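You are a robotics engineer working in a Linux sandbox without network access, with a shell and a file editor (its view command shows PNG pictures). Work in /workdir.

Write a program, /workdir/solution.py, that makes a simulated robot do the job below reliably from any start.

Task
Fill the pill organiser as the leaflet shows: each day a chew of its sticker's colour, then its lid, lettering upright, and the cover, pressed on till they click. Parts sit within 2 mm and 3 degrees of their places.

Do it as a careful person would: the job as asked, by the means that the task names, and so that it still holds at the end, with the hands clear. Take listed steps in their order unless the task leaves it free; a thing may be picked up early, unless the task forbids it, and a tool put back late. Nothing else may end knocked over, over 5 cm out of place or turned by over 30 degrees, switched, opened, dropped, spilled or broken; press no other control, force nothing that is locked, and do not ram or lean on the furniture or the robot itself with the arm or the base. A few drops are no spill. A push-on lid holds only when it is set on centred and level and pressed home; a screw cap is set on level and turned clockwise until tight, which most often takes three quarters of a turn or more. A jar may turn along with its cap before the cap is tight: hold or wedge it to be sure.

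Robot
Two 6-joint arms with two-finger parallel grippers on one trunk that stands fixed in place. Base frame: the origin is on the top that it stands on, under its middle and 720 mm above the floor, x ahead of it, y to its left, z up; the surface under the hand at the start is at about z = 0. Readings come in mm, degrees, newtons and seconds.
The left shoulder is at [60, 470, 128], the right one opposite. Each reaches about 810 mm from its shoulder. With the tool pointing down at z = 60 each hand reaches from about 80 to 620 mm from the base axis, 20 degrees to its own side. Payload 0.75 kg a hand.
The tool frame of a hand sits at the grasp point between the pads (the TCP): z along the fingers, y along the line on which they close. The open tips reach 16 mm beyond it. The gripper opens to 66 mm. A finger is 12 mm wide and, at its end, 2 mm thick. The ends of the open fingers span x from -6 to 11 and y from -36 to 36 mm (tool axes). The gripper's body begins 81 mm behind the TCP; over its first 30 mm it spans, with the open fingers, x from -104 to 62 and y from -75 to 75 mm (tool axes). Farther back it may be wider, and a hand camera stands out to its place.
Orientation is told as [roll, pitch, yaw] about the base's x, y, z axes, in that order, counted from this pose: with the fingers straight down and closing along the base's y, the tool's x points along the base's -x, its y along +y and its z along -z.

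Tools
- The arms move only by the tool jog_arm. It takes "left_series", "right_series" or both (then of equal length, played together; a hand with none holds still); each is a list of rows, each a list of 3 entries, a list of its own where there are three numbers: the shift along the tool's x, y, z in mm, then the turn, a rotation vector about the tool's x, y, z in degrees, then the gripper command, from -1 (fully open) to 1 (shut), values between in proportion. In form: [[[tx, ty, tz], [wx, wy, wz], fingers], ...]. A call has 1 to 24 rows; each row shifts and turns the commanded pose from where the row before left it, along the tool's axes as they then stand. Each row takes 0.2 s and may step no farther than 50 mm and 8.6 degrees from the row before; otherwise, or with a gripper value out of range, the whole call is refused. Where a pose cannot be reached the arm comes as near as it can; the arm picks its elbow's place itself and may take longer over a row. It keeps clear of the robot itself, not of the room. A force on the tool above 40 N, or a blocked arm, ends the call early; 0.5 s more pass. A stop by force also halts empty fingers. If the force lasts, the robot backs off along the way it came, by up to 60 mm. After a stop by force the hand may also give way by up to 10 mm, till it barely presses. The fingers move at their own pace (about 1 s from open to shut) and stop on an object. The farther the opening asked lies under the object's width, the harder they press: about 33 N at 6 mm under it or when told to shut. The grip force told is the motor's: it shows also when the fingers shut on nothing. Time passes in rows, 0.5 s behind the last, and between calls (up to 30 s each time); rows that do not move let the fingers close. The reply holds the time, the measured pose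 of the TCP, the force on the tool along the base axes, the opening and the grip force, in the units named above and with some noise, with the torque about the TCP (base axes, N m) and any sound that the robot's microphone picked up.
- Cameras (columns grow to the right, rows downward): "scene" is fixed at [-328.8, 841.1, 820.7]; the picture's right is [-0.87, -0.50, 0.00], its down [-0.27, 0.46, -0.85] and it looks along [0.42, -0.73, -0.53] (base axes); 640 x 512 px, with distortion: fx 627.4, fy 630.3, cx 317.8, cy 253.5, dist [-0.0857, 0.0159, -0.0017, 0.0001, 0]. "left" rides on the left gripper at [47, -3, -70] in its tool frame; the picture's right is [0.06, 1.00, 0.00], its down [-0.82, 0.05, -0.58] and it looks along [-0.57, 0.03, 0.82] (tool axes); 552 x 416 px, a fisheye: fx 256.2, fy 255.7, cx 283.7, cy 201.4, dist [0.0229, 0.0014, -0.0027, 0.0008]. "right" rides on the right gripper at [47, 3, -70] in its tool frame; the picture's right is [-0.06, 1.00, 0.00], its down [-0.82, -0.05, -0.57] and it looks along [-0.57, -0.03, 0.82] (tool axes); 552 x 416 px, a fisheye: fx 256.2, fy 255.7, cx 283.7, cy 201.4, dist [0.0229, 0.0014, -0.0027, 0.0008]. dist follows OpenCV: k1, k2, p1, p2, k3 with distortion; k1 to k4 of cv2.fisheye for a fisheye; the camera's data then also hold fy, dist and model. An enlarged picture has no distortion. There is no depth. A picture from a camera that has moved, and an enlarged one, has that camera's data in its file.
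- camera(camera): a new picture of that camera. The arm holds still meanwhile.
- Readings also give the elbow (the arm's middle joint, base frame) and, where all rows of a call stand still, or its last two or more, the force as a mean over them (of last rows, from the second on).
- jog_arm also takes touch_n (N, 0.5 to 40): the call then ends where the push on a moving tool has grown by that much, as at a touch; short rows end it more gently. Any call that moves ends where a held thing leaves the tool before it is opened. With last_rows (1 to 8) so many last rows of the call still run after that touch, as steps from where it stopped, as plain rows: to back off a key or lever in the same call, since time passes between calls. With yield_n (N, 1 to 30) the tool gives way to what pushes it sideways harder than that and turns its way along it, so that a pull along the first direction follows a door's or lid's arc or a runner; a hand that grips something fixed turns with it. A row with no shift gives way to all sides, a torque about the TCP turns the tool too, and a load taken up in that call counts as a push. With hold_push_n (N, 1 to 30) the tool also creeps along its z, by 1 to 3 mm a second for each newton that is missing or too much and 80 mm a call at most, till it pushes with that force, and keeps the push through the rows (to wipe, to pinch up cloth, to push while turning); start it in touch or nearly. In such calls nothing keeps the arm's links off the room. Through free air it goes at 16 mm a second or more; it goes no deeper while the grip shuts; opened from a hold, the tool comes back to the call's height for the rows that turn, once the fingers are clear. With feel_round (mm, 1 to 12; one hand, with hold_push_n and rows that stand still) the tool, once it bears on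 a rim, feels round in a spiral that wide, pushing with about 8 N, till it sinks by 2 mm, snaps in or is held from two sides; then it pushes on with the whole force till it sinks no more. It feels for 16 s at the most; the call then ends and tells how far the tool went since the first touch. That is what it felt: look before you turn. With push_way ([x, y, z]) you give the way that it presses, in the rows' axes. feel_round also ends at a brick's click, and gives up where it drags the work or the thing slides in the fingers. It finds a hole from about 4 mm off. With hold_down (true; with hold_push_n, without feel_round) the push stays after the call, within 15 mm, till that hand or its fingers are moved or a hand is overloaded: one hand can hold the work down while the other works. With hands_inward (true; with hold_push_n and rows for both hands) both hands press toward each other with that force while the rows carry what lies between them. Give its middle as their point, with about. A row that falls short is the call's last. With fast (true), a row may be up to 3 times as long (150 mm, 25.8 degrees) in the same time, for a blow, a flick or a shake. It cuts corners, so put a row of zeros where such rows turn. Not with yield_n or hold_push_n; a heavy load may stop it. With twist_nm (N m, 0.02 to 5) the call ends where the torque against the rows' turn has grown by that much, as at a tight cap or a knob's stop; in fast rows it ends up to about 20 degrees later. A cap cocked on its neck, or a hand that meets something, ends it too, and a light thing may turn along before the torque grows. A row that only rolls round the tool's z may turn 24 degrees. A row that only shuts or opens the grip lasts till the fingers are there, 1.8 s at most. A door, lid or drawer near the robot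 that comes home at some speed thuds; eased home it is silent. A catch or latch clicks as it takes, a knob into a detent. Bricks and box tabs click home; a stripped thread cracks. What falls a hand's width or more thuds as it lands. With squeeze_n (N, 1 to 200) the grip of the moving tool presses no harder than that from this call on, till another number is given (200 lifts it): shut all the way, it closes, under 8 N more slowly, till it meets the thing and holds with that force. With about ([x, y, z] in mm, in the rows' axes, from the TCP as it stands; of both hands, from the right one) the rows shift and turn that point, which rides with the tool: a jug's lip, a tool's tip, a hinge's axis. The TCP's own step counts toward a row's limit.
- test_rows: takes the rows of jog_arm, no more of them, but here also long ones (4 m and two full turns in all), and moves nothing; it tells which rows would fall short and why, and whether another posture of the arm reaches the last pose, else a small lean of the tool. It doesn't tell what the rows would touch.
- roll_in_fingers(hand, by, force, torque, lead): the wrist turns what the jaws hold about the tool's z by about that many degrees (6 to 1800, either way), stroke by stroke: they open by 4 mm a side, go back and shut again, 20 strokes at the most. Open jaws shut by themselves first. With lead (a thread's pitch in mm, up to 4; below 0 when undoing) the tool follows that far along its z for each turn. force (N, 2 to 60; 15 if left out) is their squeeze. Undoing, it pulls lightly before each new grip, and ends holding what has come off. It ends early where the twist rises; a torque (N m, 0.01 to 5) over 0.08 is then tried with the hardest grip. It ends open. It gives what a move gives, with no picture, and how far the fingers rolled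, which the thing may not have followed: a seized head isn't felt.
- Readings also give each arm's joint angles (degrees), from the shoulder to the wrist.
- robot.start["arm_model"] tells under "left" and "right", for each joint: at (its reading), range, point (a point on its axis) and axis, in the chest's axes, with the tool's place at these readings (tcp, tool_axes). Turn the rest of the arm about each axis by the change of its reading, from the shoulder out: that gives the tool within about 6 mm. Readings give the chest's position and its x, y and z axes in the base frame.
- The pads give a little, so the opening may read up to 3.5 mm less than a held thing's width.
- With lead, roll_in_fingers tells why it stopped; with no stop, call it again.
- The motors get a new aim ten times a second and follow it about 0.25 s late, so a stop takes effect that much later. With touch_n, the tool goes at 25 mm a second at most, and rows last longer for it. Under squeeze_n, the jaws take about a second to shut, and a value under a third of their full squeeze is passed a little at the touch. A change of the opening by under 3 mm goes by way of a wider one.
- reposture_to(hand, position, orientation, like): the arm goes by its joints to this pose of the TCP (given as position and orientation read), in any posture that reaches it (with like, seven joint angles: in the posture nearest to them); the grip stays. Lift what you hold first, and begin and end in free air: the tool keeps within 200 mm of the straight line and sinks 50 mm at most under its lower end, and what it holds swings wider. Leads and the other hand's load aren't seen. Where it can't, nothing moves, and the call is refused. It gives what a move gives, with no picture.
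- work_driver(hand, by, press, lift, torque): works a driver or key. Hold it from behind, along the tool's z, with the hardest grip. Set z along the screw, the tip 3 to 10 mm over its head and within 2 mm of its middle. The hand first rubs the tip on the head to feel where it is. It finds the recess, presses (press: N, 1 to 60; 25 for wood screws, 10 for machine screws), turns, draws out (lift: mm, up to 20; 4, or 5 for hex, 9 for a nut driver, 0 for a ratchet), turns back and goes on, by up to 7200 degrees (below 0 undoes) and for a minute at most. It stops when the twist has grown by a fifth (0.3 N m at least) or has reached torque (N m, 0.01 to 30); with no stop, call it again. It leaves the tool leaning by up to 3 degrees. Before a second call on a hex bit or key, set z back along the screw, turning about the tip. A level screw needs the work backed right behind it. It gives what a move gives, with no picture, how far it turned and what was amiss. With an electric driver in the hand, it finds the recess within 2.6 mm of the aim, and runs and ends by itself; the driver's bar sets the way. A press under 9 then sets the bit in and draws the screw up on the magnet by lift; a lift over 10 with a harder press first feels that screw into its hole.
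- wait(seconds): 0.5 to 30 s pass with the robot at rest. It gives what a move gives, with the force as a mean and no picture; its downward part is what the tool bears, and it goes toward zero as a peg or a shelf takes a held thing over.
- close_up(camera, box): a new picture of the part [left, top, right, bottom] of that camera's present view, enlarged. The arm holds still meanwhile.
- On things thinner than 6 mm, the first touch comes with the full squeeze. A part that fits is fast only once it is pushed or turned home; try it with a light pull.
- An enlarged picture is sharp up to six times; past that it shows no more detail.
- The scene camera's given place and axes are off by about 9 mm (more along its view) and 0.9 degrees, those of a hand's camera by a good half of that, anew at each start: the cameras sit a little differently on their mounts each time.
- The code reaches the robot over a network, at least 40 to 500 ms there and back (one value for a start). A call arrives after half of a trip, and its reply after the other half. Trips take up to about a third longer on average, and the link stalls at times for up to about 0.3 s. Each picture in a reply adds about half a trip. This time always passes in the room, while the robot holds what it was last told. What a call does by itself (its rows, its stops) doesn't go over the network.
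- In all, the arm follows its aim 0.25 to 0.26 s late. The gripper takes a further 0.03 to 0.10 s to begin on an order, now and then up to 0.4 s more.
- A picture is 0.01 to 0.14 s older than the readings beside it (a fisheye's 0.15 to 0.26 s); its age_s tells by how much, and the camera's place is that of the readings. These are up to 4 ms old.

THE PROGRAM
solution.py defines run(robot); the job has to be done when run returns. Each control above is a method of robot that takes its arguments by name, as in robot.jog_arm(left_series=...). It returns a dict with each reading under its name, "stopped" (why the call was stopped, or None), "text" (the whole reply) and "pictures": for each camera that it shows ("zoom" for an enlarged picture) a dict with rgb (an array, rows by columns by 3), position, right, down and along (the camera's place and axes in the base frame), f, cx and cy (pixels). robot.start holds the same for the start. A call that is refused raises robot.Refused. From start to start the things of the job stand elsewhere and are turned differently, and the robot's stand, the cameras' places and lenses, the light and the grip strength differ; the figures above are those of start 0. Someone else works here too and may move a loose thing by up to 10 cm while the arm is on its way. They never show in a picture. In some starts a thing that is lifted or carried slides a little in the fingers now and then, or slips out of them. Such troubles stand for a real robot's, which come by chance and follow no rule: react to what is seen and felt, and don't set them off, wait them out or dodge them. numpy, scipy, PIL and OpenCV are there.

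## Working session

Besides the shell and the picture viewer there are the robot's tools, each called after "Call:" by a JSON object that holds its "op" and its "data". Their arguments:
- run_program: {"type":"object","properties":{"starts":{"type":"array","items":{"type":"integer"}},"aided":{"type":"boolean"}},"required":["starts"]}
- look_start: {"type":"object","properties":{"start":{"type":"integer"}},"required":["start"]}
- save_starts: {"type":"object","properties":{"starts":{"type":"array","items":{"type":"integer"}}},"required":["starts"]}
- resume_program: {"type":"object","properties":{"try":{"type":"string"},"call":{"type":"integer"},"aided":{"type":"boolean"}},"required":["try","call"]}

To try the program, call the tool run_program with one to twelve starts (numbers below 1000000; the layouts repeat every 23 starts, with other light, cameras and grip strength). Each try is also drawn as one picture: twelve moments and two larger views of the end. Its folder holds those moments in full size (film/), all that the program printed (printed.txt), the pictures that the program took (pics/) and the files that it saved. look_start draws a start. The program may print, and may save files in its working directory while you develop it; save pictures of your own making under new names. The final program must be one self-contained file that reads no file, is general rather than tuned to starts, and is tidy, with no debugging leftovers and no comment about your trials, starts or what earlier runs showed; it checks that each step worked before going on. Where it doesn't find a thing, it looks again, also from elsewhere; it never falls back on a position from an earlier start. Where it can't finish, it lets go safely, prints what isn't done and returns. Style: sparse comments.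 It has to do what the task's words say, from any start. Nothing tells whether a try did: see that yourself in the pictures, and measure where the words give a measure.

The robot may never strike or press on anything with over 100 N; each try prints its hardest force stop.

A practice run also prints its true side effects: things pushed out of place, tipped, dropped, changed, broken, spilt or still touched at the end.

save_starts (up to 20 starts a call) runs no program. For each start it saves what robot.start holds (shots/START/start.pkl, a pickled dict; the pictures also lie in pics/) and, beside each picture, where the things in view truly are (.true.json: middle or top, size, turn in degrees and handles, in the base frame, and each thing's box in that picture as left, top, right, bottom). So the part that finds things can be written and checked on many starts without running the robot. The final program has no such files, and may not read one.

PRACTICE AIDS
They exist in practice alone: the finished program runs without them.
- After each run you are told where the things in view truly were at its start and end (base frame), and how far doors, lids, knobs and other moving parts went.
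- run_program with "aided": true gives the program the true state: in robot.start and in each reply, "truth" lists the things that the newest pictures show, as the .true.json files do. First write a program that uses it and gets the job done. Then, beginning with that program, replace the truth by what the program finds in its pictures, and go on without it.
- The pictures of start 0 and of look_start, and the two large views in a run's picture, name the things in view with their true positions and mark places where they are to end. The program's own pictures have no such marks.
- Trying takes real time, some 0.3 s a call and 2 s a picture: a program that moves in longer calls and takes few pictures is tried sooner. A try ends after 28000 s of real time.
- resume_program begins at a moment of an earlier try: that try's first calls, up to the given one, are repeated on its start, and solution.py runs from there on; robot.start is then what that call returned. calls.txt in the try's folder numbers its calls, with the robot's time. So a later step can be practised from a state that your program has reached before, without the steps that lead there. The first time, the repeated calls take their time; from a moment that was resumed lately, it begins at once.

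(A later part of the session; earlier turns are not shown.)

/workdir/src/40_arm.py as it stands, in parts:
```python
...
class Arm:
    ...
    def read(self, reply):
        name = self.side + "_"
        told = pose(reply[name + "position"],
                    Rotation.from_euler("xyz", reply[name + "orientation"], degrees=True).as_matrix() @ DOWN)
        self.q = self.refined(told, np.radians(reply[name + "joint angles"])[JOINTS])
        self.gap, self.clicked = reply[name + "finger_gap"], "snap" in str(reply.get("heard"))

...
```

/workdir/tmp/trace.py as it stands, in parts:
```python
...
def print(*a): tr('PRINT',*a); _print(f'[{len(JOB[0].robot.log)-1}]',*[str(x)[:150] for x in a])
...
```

```bash
cd /workdir && cat tmp/trace.py tmp/mk.sh tmp/sub.py tmp/ov.py tmp/lib.py; cat tmp/drop.py; ls runs | tail -30; ls runs/034_start50 | head -30
```

```text
# development wrapper: writes trace.txt and overlays, prints little
import resource
_run=run; TR=[]; EYES=[]; JOB=[]; STOP_AFTER=None; DIAG=True
def tr(*a): TR.append(f'[{len(JOB[0].robot.log)-1 if JOB else 0}] '+' '.join(str(x) for x in a))
_print=print
def print(*a): tr('PRINT',*a); _print(f'[{len(JOB[0].robot.log)-1}]',*[str(x)[:150] for x in a])
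_Fi=Fit.__init__
def _fi(s,eye,shape,guess,*a,**k):
    _Fi(s,eye,shape,guess,*a,**k); s.guess=guess; eye.__dict__.setdefault('fits',{})[getattr(shape,'__name__','')]=s
Fit.__init__=_fi
_look=Arm.look
def _lk(s,*a):
    if JOB[0].table: flush()
    e=_look(s,*a); e.n=len(s.robot.log)-1; EYES.append(e); return e
def flush():
    for e in EYES: cv2.imwrite(f'o{e.n:04d}.jpg',draw(e,getattr(e,'fits',{}).values(),str(e.n))[...,::-1])
    EYES.clear(); open('trace.txt','w').write('\n'.join(TR)+'\n')
Arm.look=_lk
def wrapm(cls,name,after):
    f=getattr(cls,name)
    def g(s,*a,**k):
        r=f(s,*a,**k); after(s,r,*a,**k); return r
    setattr(cls,name,g)
def truths(job,key):
    for n,k,r in job.robot.log[::-1]:
        if r.get('truth') and n in('camera','close_up'): return [t for t in r['truth'] if key in t['name']]
    return []
def ftxt(f): return 'none' if f is None else f'{f.share:.2f} {f.count} {vec(pose(-f.pivot)@inv(f.guess)@f.pose@pose(f.pivot))}'
wrapm(Job,'measure',lambda s,r,eye,part,*a,**k:tr('  measure',part,ftxt(r)))
wrapm(Lettering,'match',lambda s,r,eye,guess,*a:tr('  letter',f'{r[1]:.2f}',vec(pose((0,0,-s.top))@inv(guess)@r[0]@pose((0,0,s.top)))))
wrapm(Job,'sight_organiser',lambda s,r,eye,*a,**k:tr('  org',r is not None,ftxt(eye.fits['organiser_edges'])))
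wrapm(Job,'sight',lambda s,r,seat,*a,**k:tr('  on seat',vec(inv(r@seat)@s.arm.hand@s.held.grip)))
wrapm(Arm,'settle',lambda s,r,*a,**k:tr('  settle',round(r,2)))
wrapm(Planner,'plan',lambda s,r,*a:tr('PLAN',r[0],r[1].arm.side,(r[1].across,round(r[1].tilt)),vec(r[2])[[0,1,5]],'->',vec(r[3])[[0,1,2,5]]))
wrapm(Arm,'can_travel',lambda s,r,*a:r or tr('  REFUSED',s.side,s.robot.log[-1][2]['text'][:120].replace('\n',' ')))
wrapm(Job,'still_there',lambda s,r,part:r or tr('  MOVED',part,part in s.table.parts,vec(part.place)[[0,1,5]]))
wrapm(Job,'grip',lambda s,r,part:tr('  grip',part,s.arm.gap,vec(part.hold.grasp@part.grip)))
wrapm(Job,'survey',lambda s,r:tr('SURVEY',vec(s.organiser),s.table.colours,[(str(p),*[int(v) for v in p.place[:2,3]],round(float(p.weight),2)) for p in s.table.parts]))
RES=[]
wrapm(Arm,'find_fingers',lambda s,r,e:tr('  FINGERS',s.side,round(s.fingers_seen,2),vec(inv(s.told_mount)@s.mount)))
_fg=Arm.fingers
def _fing(s,*a,**k):
    h=s.hand; r=_fg(s,*a,**k); tr('  fingers',round(s.opening,1),'gap',s.gap,'moved',vec(pose(-TIP)@inv(h)@s.hand@pose(TIP)),'elbow',int(s.q[2]/DEG)); return r
Arm.fingers=_fing
_rec=Job.recover; NREC=[0]; MAXREC=5
def _recover(s):
    NREC[0]+=1
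    if NREC[0]>MAXREC: raise KeyboardInterrupt('too many troubles')
    _rec(s)
Job.recover=_recover
_tour=Job.tour; NT=[0]; MAXT=4
def _tr(s,*a):
    NT[0]+=1; tr('TOUR',NT[0])
    if NT[0]>MAXT: raise KeyboardInterrupt('too many tours')
    return _tour(s,*a)
Job.tour=_tr
def _insp(s,r,part,seat):
    day=round(3-seat[1,3]/PITCH); up=s.tip_height(r[0])>40
    o=truths(s,'pill org'); t=''; r=r[1]
    if o:
        O=flat(*o[0]['centre'][:2],0,(o[0]['yaw']+90)*DEG); c=apply(O@seat,(0,0,0))
        ts=sorted(truths(s,part.kind.name),key=lambda t:np.hypot(*(t['centre'][:2]-c[:2])))
        if ts: t=f"truth {(np.array(ts[0]['centre'])-[*c[:2],0])@(O@seat)[:3,:3]} yaw {wrap(ts[0]['yaw']-o[0]['yaw'],90):.0f} tilt {ts[0].get('tilt')}"
    tr('SEEN' if up else '  seen',part,day,None if r is None else vec(r),t); RES.append(f"{part.kind.name[0] if up else 'i'}{day}:"+('?' if r is None else f"{np.hypot(*r[:2,3]):.1f}/{abs(heading(r))/DEG:.1f}"))
wrapm(Job,'inspect',_insp)
def _att(s,r,part,seat):
    day=round(3-seat[1,3]/PITCH); tr('DONE',part.kind.name,day)
wrapm(Job,'seated',_att)
wrapm(Job,'examine',lambda s,r,part,spot:tr('EXAMINE',part,spot,None if r is None else vec(r),[(t['name'],t['centre'],t.get('tilt')) for t in truths(s,part.kind.name) if np.linalg.norm(t['centre']-spot)<40]))
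wrapm(Job,'close_in',lambda s,r,part:tr('  close_in',vec(part.place)))
wrapm(Job,'put_down',lambda s,r,place:tr('PUT DOWN',vec(place)))
wrapm(Job,'reach_in',lambda s,r,*a:tr('REACHED IN',round(s.tip_height(r[0]),1)))
wrapm(Planner,'righting',lambda s,r,part:tr('RIGHTING',r.arm.side,r.width,r.opening,vec(part.place@r.grasp@pose(TIP,DOWN)),'turns',laid(part.kind,inv(r.grasp))[1]))
_ms=match_silhouettes
def match_silhouettes(kind,views,*a):
    r=_ms(kind,views,*a); tr('  silhouettes',len(views),round(r[1],2)); return r
_tf=to_floor
def to_floor(part,found,seat,cam):
    r=_tf(part,found,seat,cam); tr('  to_floor',round((inv(seat)@found)[2,3],1),round(part.lettering.scale,3)); return r
_ji=Job.__init__
def _jinit(s,r): _ji(s,r); JOB.append(s); SETUP(s)
Job.__init__=_jinit
def SETUP(job): pass
_work=Job.work
def work(s):
    try: _work(s)
    except Impasse: raise
    except Exception: _print(traceback.format_exc()[-600:]); raise
Job.work=work
def run(robot):
    R=Rec(robot)
    def hook(n,k,r):
        if r.get('stopped') or r.get('heard'): tr('  EVENT',r.get('heard'),str(r.get('stopped'))[:130])
    R.hook=hook; t0=time.time()
    try: _run(R)
    except BaseException: _print(traceback.format_exc()[-400:])
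    finally:
        _print(' '.join(r for r in RES if r[0] in 'ci' or '?' in r),'left',len(JOB[0].steps),'calls',len(R.log),'clock',[r['clock'] for _,_,r in R.log if 'clock' in r][-1],'real',int(time.time()-t0),'MB',resource.getrusage(0).ru_maxrss//1024)
        flush()
        R.save()
#!/bin/bash
# usage: mk.sh experiment.py  -> solution.py
cd /workdir; for f in src/*.py; do cat $f; done > solution.py; cat tmp/dev.py "$@" >> solution.py; python3 -m py_compile solution.py
def sub(p,*pairs):
    s=open(p).read()
    for a,b in zip(pairs[::2],pairs[1::2]):
        if isinstance(a,tuple): i=s.index(a[0]); s=s[:i]+b+s[s.index(a[1],i):]
        else:
            assert a in s,(p,a); s=s.replace(a,b)
    open(p,'w').write(s)
import sys,glob,cv2,numpy as np
import os; os.path.exists('/workdir/tmp/a.png') and os.remove('/workdir/tmp/a.png')
exec(open('/workdir/tmp/lib.py').read())
d=f'/workdir/runs/{sys.argv[1]}'; fs=sorted(glob.glob(d+'/o*.jpg')); num=lambda f:int(f[-8:-4])
if ',' in sys.argv[2]: fs=[f for f in fs if num(f) in [int(x) for x in sys.argv[2].split(',') if x]]
else: fs=[f for f in fs if num(f)>=int(sys.argv[2])][:int(sys.argv[3]) if len(sys.argv)>3 else 8]
mont([cv2.imread(f)[...,::-1] for f in fs],'/workdir/tmp/a.png',4 if len(fs)>6 else 3,420 if len(fs)>6 else 500)
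import glob,pickle,json,time,os
exec(compile("\n".join(open(f).read() for f in sorted(glob.glob('/workdir/src/*.py'))),'lib','exec'))
exec(compile(open('/workdir/tmp/dev.py').read(),'dev','exec'))
class Fake:
    def __init__(s,start): s.start=start
def shot(n): return pickle.load(open(f'/workdir/shots/{n}/start.pkl','rb'))
def mont(ims,path,cols=4,size=480):
    out=[]
    for a in ims:
        k=size/max(a.shape[:2]); a=cv2.resize(np.clip(a,0,255).astype(np.uint8),None,fx=k,fy=k,interpolation=cv2.INTER_AREA)
        if a.ndim==2: a=np.dstack([a]*3)
        out.append(a)
    h=max(a.shape[0] for a in out); w=max(a.shape[1] for a in out)
    out=[np.pad(a,((0,h-a.shape[0]),(0,w-a.shape[1]),(0,0))) for a in out]
    cols=min(cols,len(out))
    while len(out)%cols: out.append(out[0]*0)
    cv2.imwrite(path,np.vstack([np.hstack(out[i:i+cols]) for i in range(0,len(out),cols)])[...,::-1])
MAXREC=14; MAXT=4
DROPPED=set(); NRES=collections.Counter()
def SETUP(job):
    global rng
    rng=np.random.default_rng(int(abs(job.robot.start['left_position'][0]*10+job.robot.start['right_position'][1]*1000)))
    job.steps=[(LID,int(rng.integers(0,2))),(CHEW,3),(LID,int(rng.integers(5,7))),(CHEW,2),(LID,3)]
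_carry=Job.carry
def carry(s,place,above):
    key=s.steps[0]
    if key in DROPPED: return _carry(s,place,above)
    DROPPED.add(key); arm=s.arm
    across,down=arm.route(raised(place,above)@inv(s.held.grip),TRAVEL)
    k=max(2,int(rng.uniform(.15,.9)*len(across)))
    arm.follow(across[:k]); tr('INJECT',s.held,apply(arm.hand,TIP)); arm.opening=min(66,arm.gap+6); arm.run(across[k:]+down); arm.fingers(0)
    raise Trouble('slipped out (injected)')
Job.carry=carry
_rescue=Job.rescue
def rescue(s,part):
    NRES[s.steps[0]]+=1
    if len(s.robot.log)>800: raise KeyboardInterrupt('too many calls')
    try:
        if NRES[s.steps[0]]>5: raise Impasse('too many rescues')
        return _rescue(s,part)
    except Impasse as e:
        print('SKIPPED',e); s.steps.pop(0); s.astray=None; return True
Job.rescue=rescue
029_start7
030_start12
030_start3
030_start6
030_start7
031_start12
031_start3
031_start6
031_start7
032_start34
032_start35
032_start37
032_start38
032_start39
032_start40
032_start41
032_start42
033_start0
034_start43
034_start44
034_start45
034_start48
034_start49
034_start50
034_start51
034_start52
034_start53
034_start54
034_start55
034_start56
calls.txt
film
film.png
log.pkl
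o0004.jpg
o0005.jpg
o0008.jpg
o0011.jpg
o0014.jpg
o0017.jpg
o0020.jpg
o0023.jpg
o0027.jpg
o0028.jpg
o0031.jpg
o0034.jpg
o0037.jpg
o0040.jpg
o0043.jpg
o0046.jpg
o0048.jpg
o0050.jpg
o0058.jpg
o0061.jpg
o0063.jpg
o0067.jpg
o0069.jpg
o0079.jpg
o0081.jpg
o0083.jpg
```

View /workdir/start0/pics/000_scene.png

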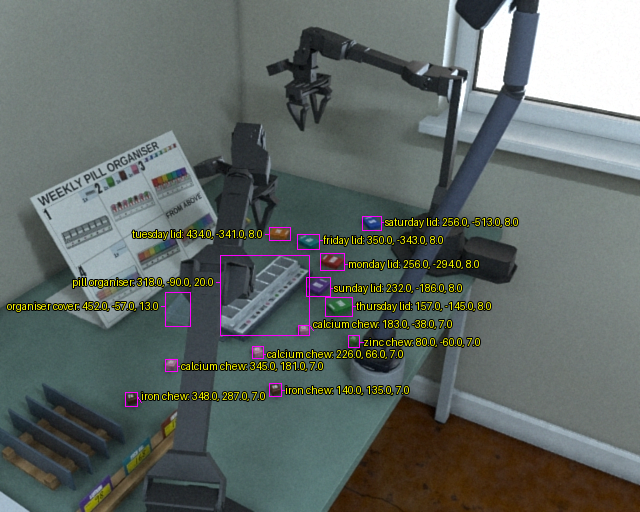

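```bash
cd /workdir && for s in 50 53; do echo == $s; awk '/PLAN clear/{p=1} p' runs/034_start$s/trace.txt | head -60 | cut -c1-170; done; cat tmp/dev.py
```

```text
== 50
[580] PLAN clear cover right (np.False_, 0) [436. -68.  96.] -> [337.3 -90.2  23.   90.2]
[585]   measure clear cover 0.90 280 [ 9.1  8.9 -2.2 -0.   0.4  0.1]
[587]   measure clear cover 0.71 203 [ 0.6 -0.2  0.7 -0.  -0.6 -0.1]
[588]   settle 1.21
[591]   settle 0.6
[592]   fingers 0.0 gap 54.6 moved [-0.1 -0.4  0.1  0.  -0.   0. ] elbow 54
[592]   grip clear cover 54.6 [-0.2  0.   0.8  0.   0.4  0. ]
[594]   measure clear cover 0.79 216 [ 1.1 -0.2  0.8  0.3 -0.3  0.1]
[596]   org True 0.86 174 [-0.   0.  -0.1  0.   0.1 -0. ]
[596]   on seat [ 0.2  0.8 28.9 -0.7  0.2  0.4]
[598]   org True 0.88 171 [ 0.   0.  -0.1  0.   0.2  0. ]
[598]   on seat [-0.8  0.1 26.8 -0.4 -0.2 -0.1]
[599]   settle 0.65
[603]   org True 0.84 151 [ 0.  -0.  -0.1  0.1  0.1 -0. ]
[603]   on seat [-5.1 -0.5 14.7  0.5  1.3  0.1]
[605]   org True 0.83 157 [ 0.   0.  -0.1 -0.   0.2  0. ]
[605]   on seat [-1.7 -0.5 21.9  0.   0.5  0.2]
[609]   settle 0.89
[611]   EVENT None stopped in row 3 (right hand): it sank and bears again, or is held from two sides; the commanded pose is now the measured one
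[613]   org True 0.81 157 [-0.   0.  -0.1  0.   0.1 -0. ]
[613]   on seat [-1.5  0.6 24.6  0.2  0.4  0. ]
[615]   org True 0.90 147 [-0.  -0.  -0.1  0.   0.  -0. ]
[615]   on seat [ 1.4  1.3 22.7  0.   0.2 -0.1]
[619]   settle 0.62
[622] PRINT Trying again: the clear cover did not click
[622]   REFUSED right clock: 932.8 left_position: [295.3, 424.8, 245.8] left_orientation: [0.8, 0.1, -0.5] left_contact_force: [0.0, -0.1, 0.1
[622]   REFUSED right clock: 932.8 left_position: [295.3, 424.8, 245.8] left_orientation: [0.8, 0.1, -0.5] left_contact_force: [0.0, -0.1, 0.1
[622]   REFUSED right clock: 932.8 left_position: [295.3, 424.8, 245.8] left_orientation: [0.8, 0.1, -0.5] left_contact_force: [0.0, -0.1, 0.1
[622]   REFUSED right clock: 932.8 left_position: [295.3, 424.8, 245.8] left_orientation: [0.8, 0.1, -0.5] left_contact_force: [0.0, -0.1, 0.1
[622]   REFUSED right clock: 932.8 left_position: [295.3, 424.8, 245.8] left_orientation: [0.8, 0.1, -0.5] left_contact_force: [0.0, -0.1, 0.1
[622]   REFUSED right clock: 932.8 left_position: [295.3, 424.8, 245.8] left_orientation: [0.8, 0.1, -0.5] left_contact_force: [0.0, -0.1, 0.1
[622]   REFUSED right clock: 932.8 left_position: [295.3, 424.8, 245.8] left_orientation: [0.8, 0.1, -0.5] left_contact_force: [0.0, -0.1, 0.1
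[622]   REFUSED right clock: 932.8 left_position: [295.3, 424.8, 245.8] left_orientation: [0.8, 0.1, -0.5] left_contact_force: [0.0, -0.1, 0.1
[622]   REFUSED right clock: 932.8 left_position: [295.3, 424.8, 245.8] left_orientation: [0.8, 0.1, -0.5] left_contact_force: [0.0, -0.1, 0.1
[622]   REFUSED right clock: 932.8 left_position: [295.3, 424.8, 245.8] left_orientation: [0.8, 0.1, -0.5] left_contact_force: [0.0, -0.1, 0.1
[622]   REFUSED right clock: 932.8 left_position: [295.3, 424.8, 245.8] left_orientation: [0.8, 0.1, -0.5] left_contact_force: [0.0, -0.1, 0.1
[622]   REFUSED right clock: 932.8 left_position: [295.3, 424.8, 245.8] left_orientation: [0.8, 0.1, -0.5] left_contact_force: [0.0, -0.1, 0.1
[622]   REFUSED right clock: 932.8 left_position: [295.3, 424.8, 245.8] left_orientation: [0.8, 0.1, -0.5] left_contact_force: [0.0, -0.1, 0.1
[622]   REFUSED right clock: 932.8 left_position: [295.3, 424.8, 245.8] left_orientation: [0.8, 0.1, -0.5] left_contact_force: [0.0, -0.1, 0.1
[622]   REFUSED right clock: 932.8 left_position: [295.3, 424.8, 245.8] left_orientation: [0.8, 0.1, -0.5] left_contact_force: [0.0, -0.1, 0.1
[622]   REFUSED right clock: 932.8 left_position: [295.3, 424.8, 245.8] left_orientation: [0.8, 0.1, -0.5] left_contact_force: [0.0, -0.1, 0.1
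[622]   REFUSED right clock: 932.8 left_position: [295.3, 424.8, 245.8] left_orientation: [0.8, 0.1, -0.5] left_contact_force: [0.0, -0.1, 0.1
[622]   REFUSED right clock: 932.8 left_position: [295.3, 424.8, 245.8] left_orientation: [0.8, 0.1, -0.5] left_contact_force: [0.0, -0.1, 0.1
[622]   REFUSED right clock: 932.8 left_position: [295.3, 424.8, 245.8] left_orientation: [0.8, 0.1, -0.5] left_contact_force: [0.0, -0.1, 0.1
[622]   REFUSED right clock: 932.8 left_position: [295.3, 424.8, 245.8] left_orientation: [0.8, 0.1, -0.5] left_contact_force: [0.0, -0.1, 0.1
[622] PRINT Trying again: there is no room to put the clear cover down
[622]   REFUSED right clock: 932.8 left_position: [295.3, 424.8, 245.8] left_orientation: [0.8, 0.1, -0.5] left_contact_force: [0.0, -0.1, 0.1
[622]   REFUSED right clock: 932.8 left_position: [295.3, 424.8, 245.8] left_orientation: [0.8, 0.1, -0.5] left_contact_force: [0.0, -0.1, 0.1
[622]   REFUSED right clock: 932.8 left_position: [295.3, 424.8, 245.8] left_orientation: [0.8, 0.1, -0.5] left_contact_force: [0.0, -0.1, 0.1
[622]   REFUSED right clock: 932.8 left_position: [295.3, 424.8, 245.8] left_orientation: [0.8, 0.1, -0.5] left_contact_force: [0.0, -0.1, 0.1
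[622]   REFUSED right clock: 932.8 left_position: [295.3, 424.8, 245.8] left_orientation: [0.8, 0.1, -0.5] left_contact_force: [0.0, -0.1, 0.1
[622]   REFUSED right clock: 932.8 left_position: [295.3, 424.8, 245.8] left_orientation: [0.8, 0.1, -0.5] left_contact_force: [0.0, -0.1, 0.1
[622]   REFUSED right clock: 932.8 left_position: [295.3, 424.8, 245.8] left_orientation: [0.8, 0.1, -0.5] left_contact_force: [0.0, -0.1, 0.1
[622]   REFUSED right clock: 932.8 left_position: [295.3, 424.8, 245.8] left_orientation: [0.8, 0.1, -0.5] left_contact_force: [0.0, -0.1, 0.1
[622]   REFUSED right clock: 932.8 left_position: [295.3, 424.8, 245.8] left_orientation: [0.8, 0.1, -0.5] left_contact_force: [0.0, -0.1, 0.1
[622]   REFUSED right clock: 932.8 left_position: [295.3, 424.8, 245.8] left_orientation: [0.8, 0.1, -0.5] left_contact_force: [0.0, -0.1, 0.1
[622]   REFUSED right clock: 932.8 left_position: [295.3, 424.8, 245.8] left_orientation: [0.8, 0.1, -0.5] left_contact_force: [0.0, -0.1, 0.1
[622]   REFUSED right clock: 932.8 left_position: [295.3, 424.8, 245.8] left_orientation: [0.8, 0.1, -0.5] left_contact_force: [0.0, -0.1, 0.1
[622]   REFUSED right clock: 932.8 left_position: [295.3, 424.8, 245.8] left_orientation: [0.8, 0.1, -0.5] left_contact_force: [0.0, -0.1, 0.1
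[622]   REFUSED right clock: 932.8 left_position: [295.3, 424.8, 245.8] left_orientation: [0.8, 0.1, -0.5] left_contact_force: [0.0, -0.1, 0.1
== 53
[538] PLAN clear cover right (np.False_, 0) [ 412. -200.  -93.] -> [ 328.9 -191.3   23.    89.8]
[543]   measure clear cover 0.48 144 [ 0.8  8.8 -0.4  0.   0.2  1.8]
[543] PRINT Trying again: the clear cover is not where it was
[545] TOUR 2
[585] PLAN clear cover right (np.False_, 0) [ 420. -160.  -93.] -> [ 328.9 -191.3   23.    89.8]
[591]   measure clear cover 0.91 266 [-1.3  4.9 -1.8  0.1  0.3  0.1]
[593]   measure clear cover 0.92 271 [ 2.2  0.2  0.2  0.  -0.2 -0.2]
[594]   settle 1.03
[600]   settle 0.63
[601]   fingers 0.0 gap 54.6 moved [-0.   0.  -0.1 -0.   0.   0. ] elbow 84
[601]   grip clear cover 54.6 [0.2 0.  0.4 0.  0.2 0. ]
[603]   measure clear cover 0.77 214 [ 2.1 -0.5  1.1 -0.1  0.4  0.3]
[606]   org True 0.93 192 [-0.1  0.  -0.3  0.2  0.2 -0.1]
[606]   on seat [-0.2  0.3 30.  -0.3  0.2  0.4]
[608]   org True 0.83 168 [ 0.1  0.   0.  -0.1  0.2  0.1]
[608]   on seat [-0.2 -0.2 23.7 -0.3 -0.4 -0.2]
[609]   settle 0.86
[611]   EVENT snap stopped in row 3 (right hand): it sank and bears again, or is held from two sides; the commanded pose is now the measured one
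[611] DONE cover 3
[612]   fingers 66.0 gap 66.0 moved [ 0. -0. -0.  0.  0.  0.] elbow 107
[616] PRINT The organiser is filled and closed.
import pickle,time,traceback
np.set_printoptions(precision=1,suppress=True,linewidth=200)
def draw(eye,fits,text='',z=1):
    im=eye.rgb*min(3,200/max(np.percentile(eye.rgb,98),1))
    im=np.ascontiguousarray(cv2.resize(im.clip(0,255).astype(np.uint8),None,fx=z,fy=z,interpolation=cv2.INTER_CUBIC))
    for f in fits:
        if not f.count: continue
        at=(eye.project(apply(f.pose,f.edges[:,:3]))+.5)*z-.5
        for p,a in zip(at,f.agree): cv2.circle(im,(int(p[0]*16),int(p[1]*16)),14,(0,255,0) if a else (255,0,0),-1,cv2.LINE_AA,4)
    cv2.putText(im,text,(4,16),0,.5,(255,255,0),1,cv2.LINE_AA)
    return im
def vec(T): return unstep(T)/np.r_[1,1,1,DEG,DEG,DEG]
class Rec:
    def __init__(s,robot):
        s.r=robot; s.start=robot.start; s.log=[('start',{},robot.start)]; s.Refused=robot.Refused; s.hook=None
    def __getattr__(s,n):
        def f(**k):
            t=time.time()
            r=getattr(s.r,n)(**k); r['_dt']=time.time()-t; s.log.append((n,k,{**r,'pictures':{c:{**p,'rgb':cv2.imencode('.png',p['rgb'])[1]} for c,p in (r.get('pictures') or {}).items()}}))
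            if s.hook: s.hook(n,k,r)
            return r
        return f
    def save(s): pickle.dump(s.log,open('log.pkl','wb'))
```

```bash
cd /workdir && python3 tmp/ov.py 034_start53 540,543,587,591,593,603,606,608,; ls runs/034_start53/o05[3-9]* runs/034_start53/o06*
```

```text
runs/034_start53/o0530.jpg
runs/034_start53/o0538.jpg
runs/034_start53/o0541.jpg
runs/034_start53/o0543.jpg
runs/034_start53/o0545.jpg
runs/034_start53/o0548.jpg
runs/034_start53/o0551.jpg
runs/034_start53/o0554.jpg
runs/034_start53/o0557.jpg
runs/034_start53/o0560.jpg
runs/034_start53/o0563.jpg
runs/034_start53/o0566.jpg
runs/034_start53/o0570.jpg
runs/034_start53/o0573.jpg
runs/034_start53/o0576.jpg
runs/034_start53/o0579.jpg
runs/034_start53/o0582.jpg
runs/034_start53/o0585.jpg
runs/034_start53/o0589.jpg
runs/034_start53/o0591.jpg
runs/034_start53/o0593.jpg
runs/034_start53/o0603.jpg
runs/034_start53/o0606.jpg
runs/034_start53/o0608.jpg
```

View /workdir/tmp/a.png

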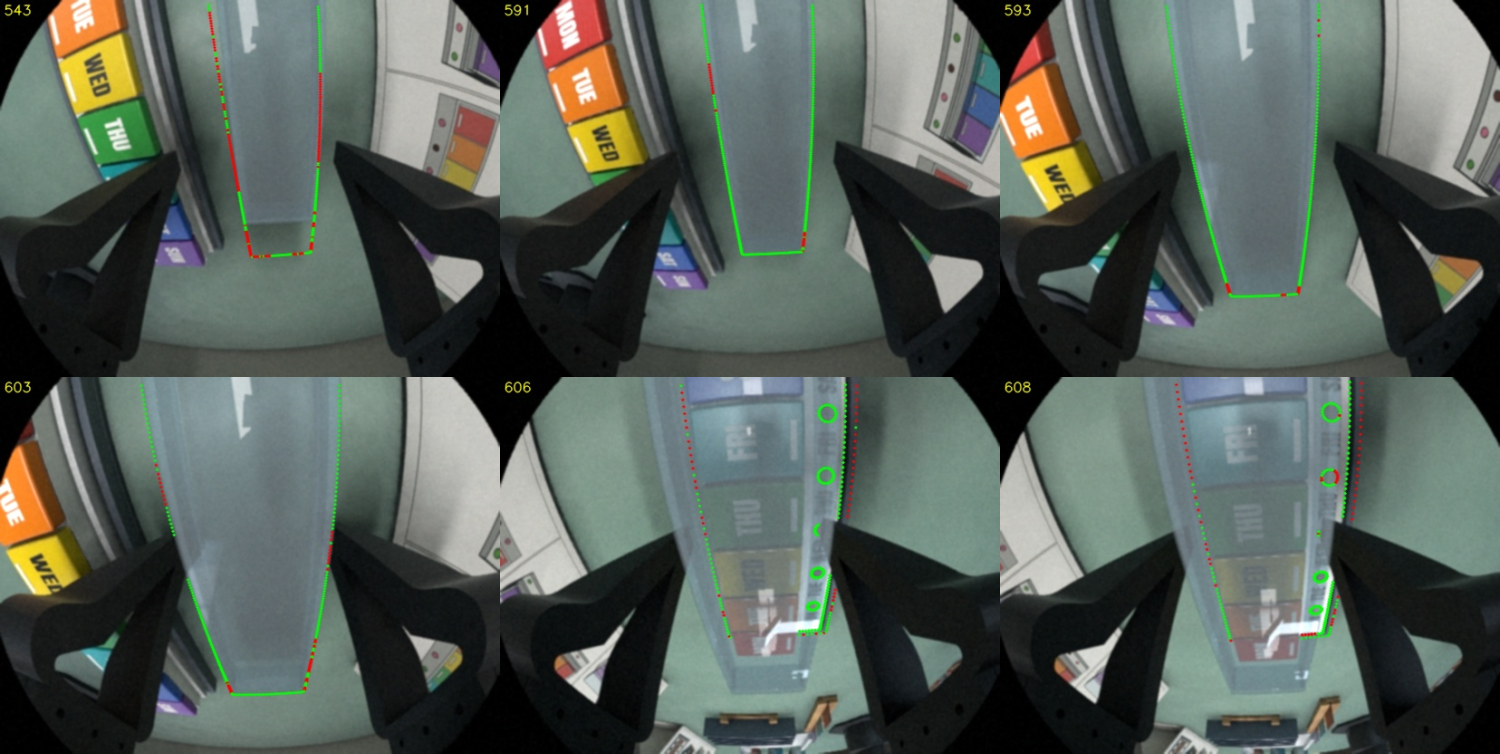

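```bash
cd /workdir && for d in runs/03[24]_start*; do if grep -q "EVENT.*pop" $d/trace.txt; then echo == $d; grep -n -B4 -A6 "EVENT.*pop" $d/trace.txt | cut -c1-150 | head -40; fi; done | head -150
```

```text
== runs/034_start48
420-[521]   measure Sunday lid 0.99 182 [-0.  -0.1 -0.1  0.3  1.   0.1]
421-[521]   org True 0.94 74 [ 0.  -0.  -0.1  0.1  0.3 -0. ]
422-[521]   on seat [-0.2 -1.1 12.6  0.9  0.9  0.4]
423-[524]   settle 0.54
424:[525]   EVENT pop None
425-[526]   EVENT snap, snap stopped in row 3 (right hand): it sank and bears again, or is held from two sides; the commanded pose is now the measured
426-[526] DONE lid 6
427-[527]   fingers 61.0 gap 61.1 moved [-0.  -0.1  0.   0.1 -0.  -0.1] elbow 97
428-[530]   org True 0.88 86 [ 0.  -0.  -0.3 -0.   0.4  0. ]
429-[530]   measure Sunday lid 0.92 200 [ 0.4 -0.2  0.2  0.1  0.   0.1]
430-[530] SEEN Sunday lid 6 [ 0.4 -0.2  0.   0.   0.   0.1] 
== runs/034_start52
443-[614]   on seat [ 0.1  0.7 27.4 -0.6  0.4  0.2]
444-[616]   org True 0.85 171 [-0.   0.  -0.2  0.   0.2  0. ]
445-[616]   on seat [ 0.3 -0.8 26.3 -0.7 -0.3 -0.3]
446-[622]   settle 0.73
447:[623]   EVENT pop None
448-[624]   EVENT None stopped in row 3 (right hand): it sank and bears again, or is held from two sides; the commanded pose is now the measured one
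449-[626]   org True 0.81 166 [-0.   0.  -0.1  0.  -0.  -0. ]
450-[626]   on seat [ 0.   0.  25.   0.2 -0.1  0.2]
451-[628]   org True 0.84 167 [ 0.   0.  -0.1 -0.   0.1 -0. ]
452-[628]   on seat [-0.1  0.6 22.8 -0.1  0.2  0.2]
453-[630]   settle 0.49
== runs/034_start54
414-[513]   on seat [ 3.9  1.  17.5  0.4 -2.2 -0.1]
415-[515]   org True 0.89 206 [-0.1 -0.1 -0.2  0.2  0.1 -0.1]
416-[515]   on seat [ 3.4  0.3 18.1  0.6 -0.9 -0.8]
417-[520]   settle 0.86
418:[522]   EVENT pop stopped in row 3 (left hand): it sank and bears again, or is held from two sides; the commanded pose is now the measured one
419-[523] PRINT Trying again: the clear cover did not click
420:[525]   EVENT pop, pop stopped in row 21 (left hand): the arm was blocked; the commanded pose is now the measured one
421-[525] PRINT Trying again: the left arm was stopped: stopped in row 21 (left hand): the arm was blocked; the commanded pose is now the measured one
422-[528]   EVENT None stopped in row 3 (left hand): the force on the tool passed its limit at 40 N (the readings are from after the stop); the comman
423-[528] PRINT Trying again: the left arm was stopped: stopped in row 3 (left hand): the force on the tool passed its limit at 40 N (the readings are
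424-[531]   EVENT None stopped in row 3 (left hand): the force on the tool passed its limit at 40 N (the readings are from after the stop); the comman
425-[531] PRINT Trying again: the left arm was stopped: stopped in row 3 (left hand): the force on the tool passed its limit at 40 N (the readings are
426-[535]   EVENT None stopped in row 2 (left hand): the force on the tool passed its limit at 40 N (the readings are from after the stop); the comman
```

```bash
cd /workdir && tail -12 runs/034_start52/trace.txt | cut -c1-170; tail -30 runs/034_start52/printed.txt | cut -c1-300; grep -h "EVENT" runs/03[0-4]_start*/trace.txt | sed 's/^\[[0-9]*\] *//' | cut -c1-70 | sort | uniq -c | sort -rn | head -20; python3 - <<'E'
import pickle
L=pickle.load(open('/workdir/runs/034_start48/log.pkl','rb'))
for i in (525,526): print(repr(L[i][2].get('heard')), L[i][2]['text'][:1200])
E
```

```text
[623]   EVENT pop None
[624]   EVENT None stopped in row 3 (right hand): it sank and bears again, or is held from two sides; the commanded pose is now the measured one
[626]   org True 0.81 166 [-0.   0.  -0.1  0.  -0.  -0. ]
[626]   on seat [ 0.   0.  25.   0.2 -0.1  0.2]
[628]   org True 0.84 167 [ 0.   0.  -0.1 -0.   0.1 -0. ]
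[628]   on seat [-0.1  0.6 22.8 -0.1  0.2  0.2]
[630]   settle 0.49
[632]   EVENT snap stopped in row 3 (right hand): it sank and bears again, or is held from two sides; the commanded pose is now the measured one
[632] DONE cover 3
[633]   EVENT snap None
[633]   fingers 66.0 gap 66.0 moved [ 0.3  0.  -0.1  0.   0.1  0.1] elbow 85
[637] PRINT The organiser is filled and closed.
[637] The organiser is filled and closed.
i0:0.6/0.3 c0:0.3/0.5 i1:0.6/0.1 c1:0.9/0.4 i2:0.6/0.5 c2:0.8/0.2 i3:1.0/0.1 c3:0.8/0.4 i4:0.6/0.7 c4:0.6/0.2 i5:1.3/0.5 i5:0.4/0.2 c5:0.3/0.2 i6:0.4/0.0 c6:0.5/0.8 left 0 calls 638 clock 1056.5 real 1454 MB 499
    159 EVENT snap stopped in row 3 (right hand): it sank and bears again, or 
      5 EVENT None stopped in row 3 (left hand): the force on the tool passed 
      3 EVENT pop None
      3 EVENT None stopped in row 3 (right hand): it sank and bears again, or 
      2 EVENT snap None
      1 EVENT snap, snap stopped in row 3 (right hand): it sank and bears agai
      1 EVENT snap stopped in row 3 (left hand): it sank and bears again, or i
      1 EVENT pop, pop stopped in row 21 (left hand): the arm was blocked; the
      1 EVENT pop stopped in row 3 (left hand): it sank and bears again, or is
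      1 EVENT None stopped in row 3 (right hand): the force on the tool passed
      1 EVENT None stopped in row 3 (left hand): the arm was blocked; the comm
      1 EVENT None stopped in row 3 (left hand): it sank and bears again, or i
      1 EVENT None stopped in row 2 (left hand): the force on the tool passed 
      1 EVENT None stopped in row 10 (right hand): the arm was blocked (upper 
      1 EVENT None stopped in row 1 (left hand): the force on the tool passed 
'pop' clock: 832.2
left_position: [298.6, 427.7, 252.0]
left_orientation: [1.0, -0.8, 0.9]
left_contact_force: [1.2, -0.2, 0.3]
left_torque: [-0.02, 0.0, 0.01]
left_finger_gap: 20.5
left_grasp_force: 0.1
left_joint angles: [11.0, -22.3, 0.0, 107.8, -1.2, 93.9, 11.8]
left_elbow: [2.0, 481.1, 427.8]
right_position: [333.8, -154.2, 58.4]
right_orientation: [-3.0, 0.1, -90.1]
right_contact_force: [3.7, 3.4, 8.2]
right_torque: [-0.12, 0.05, -0.02]
right_finger_gap: 47.1
right_grasp_force: 22.4
right_joint angles: [48.0, 19.4, 0.0, 96.9, 2.5, 65.6, 137.0]
right_elbow: [163.9, -354.0, 391.1]
right joints allow a turn about the tool's z of: [30.0, -310.0]
chest position: [0.1, 0.1, 128.0]
chest axes: [[1.0, 0.0, 0.0001], [0.0, 1.0, 0.0], [-0.0001, 0.0, 1.0]]
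heard: pop
'snap, snap' clock: 835.5
left_position: [298.6, 427.7, 252.0]
left_orientation: [1.0, -0.8, 0.9]
left_contact_force: [-0.1, -0.3, -0.8]
left_mean force: [-0.08, 0.12, 0.06]
left_torque: [0.01, -0.02, 0.0]
left_finger_gap: 20.5
left_grasp_force: 0.0
left_joint angles: [11.0, -22.3, 0.0, 107.8, -1.2, 93.9, 11.8]
left_elbow: [2.0, 481.1, 427.8]
right_position: [331.8, -155.1, 53.5]
right_orientation: [-3.0, 0.0, -90.0]
right_contact_force: [-1.9, -2.1, 0.0]
right_mean force: [-2.01, -2.77, 11.55]
right_torque: [0.03, -0.34, 0.01]
right_finger_gap: 47.1
right_grasp_force: 22.6
right_joint angles: [48.1, 19.5, 0.0, 97.8, 2.5, 64.7, 136.9]
right_elbow: [164.0, -353.1, 391.0]
right joints allow a turn about the tool's z of: [30.0, -310.0]
the right tool went since the first touch: [-1.4, -1.1, -4.0]
chest position: [0.1, 0.1, 128.0]
chest axes: [[1.0, 0.0, 0.0], [0.0, 1.0, 0.0], [0.0, 0.0, 1.0]]
heard: snap, snap
stopped in row 3 (right hand): it sank and bears again, or is held from two sides; the commanded pose is now the measured one
```

```bash
cd /workdir && python3 - <<'E'
import glob,re,numpy as np
for d in sorted(glob.glob('runs/03[24]_start*')):
    L=open(d+'/trace.txt').read().split('\n'); out=[]
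    for i,l in enumerate(L[:-2]):
        if 'measure' in l and 'lid' in l and 'org' in L[i+1] and 'on seat' in L[i+2]:
            v=np.array(l[l.rindex('[')+1:-1].split(),float)
            if np.linalg.norm(v[:3])>2.0: out.append(v)
    if out: print(d,*out)
E
grep -h "PLAN clear" runs/0[23]*_start*/trace.txt | cut -c1-120 | sed 's/^\[[0-9]*\] *//' | sort | uniq | awk 'NR%1==0' | head -70
```

```text
runs/032_start39 [ 0.3 -0.  -2.   0.1  0.  -0.1] [-0.8 -0.1 -3.3  0.1 -4.1 -0.1]
runs/034_start43 [ 0.1  0.1 -3.2 -0.1  0.  -0.1]
runs/034_start49 [ 0.3  0.1 -4.7 -0.4 -0.3 -0.4]
PLAN clear cover left (0, 22) [464.   0. 102.] -> [329.8 -42.   23.   89.6]
PLAN clear cover left (np.False_, 22) [464.  -4. 102.] -> [330.  -43.8  23.   89.4]
PLAN clear cover right (0, 0) [ 164. -144.   90.] -> [ 331.9 -142.3   23.    89.5]
PLAN clear cover right (0, 0) [ 412. -204.  -93.] -> [ 329.  -191.8   23.    89.9]
PLAN clear cover right (0, 0) [ 444.  -72. -105.] -> [329.5 -44.5  23.   89.5]
PLAN clear cover right (0, 0) [ 456. -136.  -84.] -> [326.5 -91.6  23.   89.3]
PLAN clear cover right (0, 0) [424. -52.  84.] -> [333.7 -88.1  23.   90.4]
PLAN clear cover right (0, 0) [424. -88. -90.] -> [332.  -39.4  23.   90.5]
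PLAN clear cover right (0, 0) [436. -64.  96.] -> [336.4 -89.3  23.   90.4]
PLAN clear cover right (0, 0) [448. -72.  90.] -> [334.3 -87.2  23.   90.8]
PLAN clear cover right (0, 0) [452. -52. 102.] -> [335.8 -87.6  23.   90.3]
PLAN clear cover right (0, 8) [432. -32. -93.] -> [281.3 -43.8  23.   89.8]
PLAN clear cover right (0, 8) [444. -28. -96.] -> [330.5 -91.7  23.   90. ]
PLAN clear cover right (np.False_, -8) [420. -24.  93.] -> [331.1 -87.   23.   90.8]
PLAN clear cover right (np.False_, 0) [ 164. -140.   90.] -> [ 331.2 -141.9   23.    89.6]
PLAN clear cover right (np.False_, 0) [ 380. -112.  -90.] -> [ 282.6 -135.5   23.    91. ]
PLAN clear cover right (np.False_, 0) [ 408. -108.   75.] -> [278.6 -39.3  23.   90.1]
PLAN clear cover right (np.False_, 0) [ 412. -200.  -93.] -> [ 328.9 -191.3   23.    89.8]
PLAN clear cover right (np.False_, 0) [ 420. -160.  -93.] -> [ 328.9 -191.3   23.    89.8]
PLAN clear cover right (np.False_, 0) [ 424. -128.  -99.] -> [331.8 -90.6  23.   90. ]
PLAN clear cover right (np.False_, 0) [ 428. -100.   84.] -> [330.1 -92.7  23.   89.8]
PLAN clear cover right (np.False_, 0) [ 436. -116.  -90.] -> [328.5 -92.1  23.   90. ]
PLAN clear cover right (np.False_, 0) [ 440. -120.  -90.] -> [330.2 -42.   23.   89.6]
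PLAN clear cover right (np.False_, 0) [392.   0. -93.] -> [285.2 -41.1  23.   89.6]
PLAN clear cover right (np.False_, 0) [416. -84. -90.] -> [326.9 -92.6  23.   89.6]
PLAN clear cover right (np.False_, 0) [420. -60.  84.] -> [333.1 -87.8  23.   90.4]
PLAN clear cover right (np.False_, 0) [424. -84. -90.] -> [331.9 -38.8  23.   90.5]
PLAN clear cover right (np.False_, 0) [436. -68.  96.] -> [337.3 -90.2  23.   90.2]
PLAN clear cover right (np.False_, 0) [444. -88. -99.] -> [325.5 -90.9  23.   89.8]
PLAN clear cover right (np.False_, 0) [448. -76.  90.] -> [333.6 -86.7  23.   90.8]
PLAN clear cover right (np.False_, 8) [ 440.  -44. -108.] -> [332.3 -90.3  23.   90. ]
PLAN clear cover right (np.False_, 8) [444. -28. -96.] -> [331.1 -91.9  23.   90. ]
```

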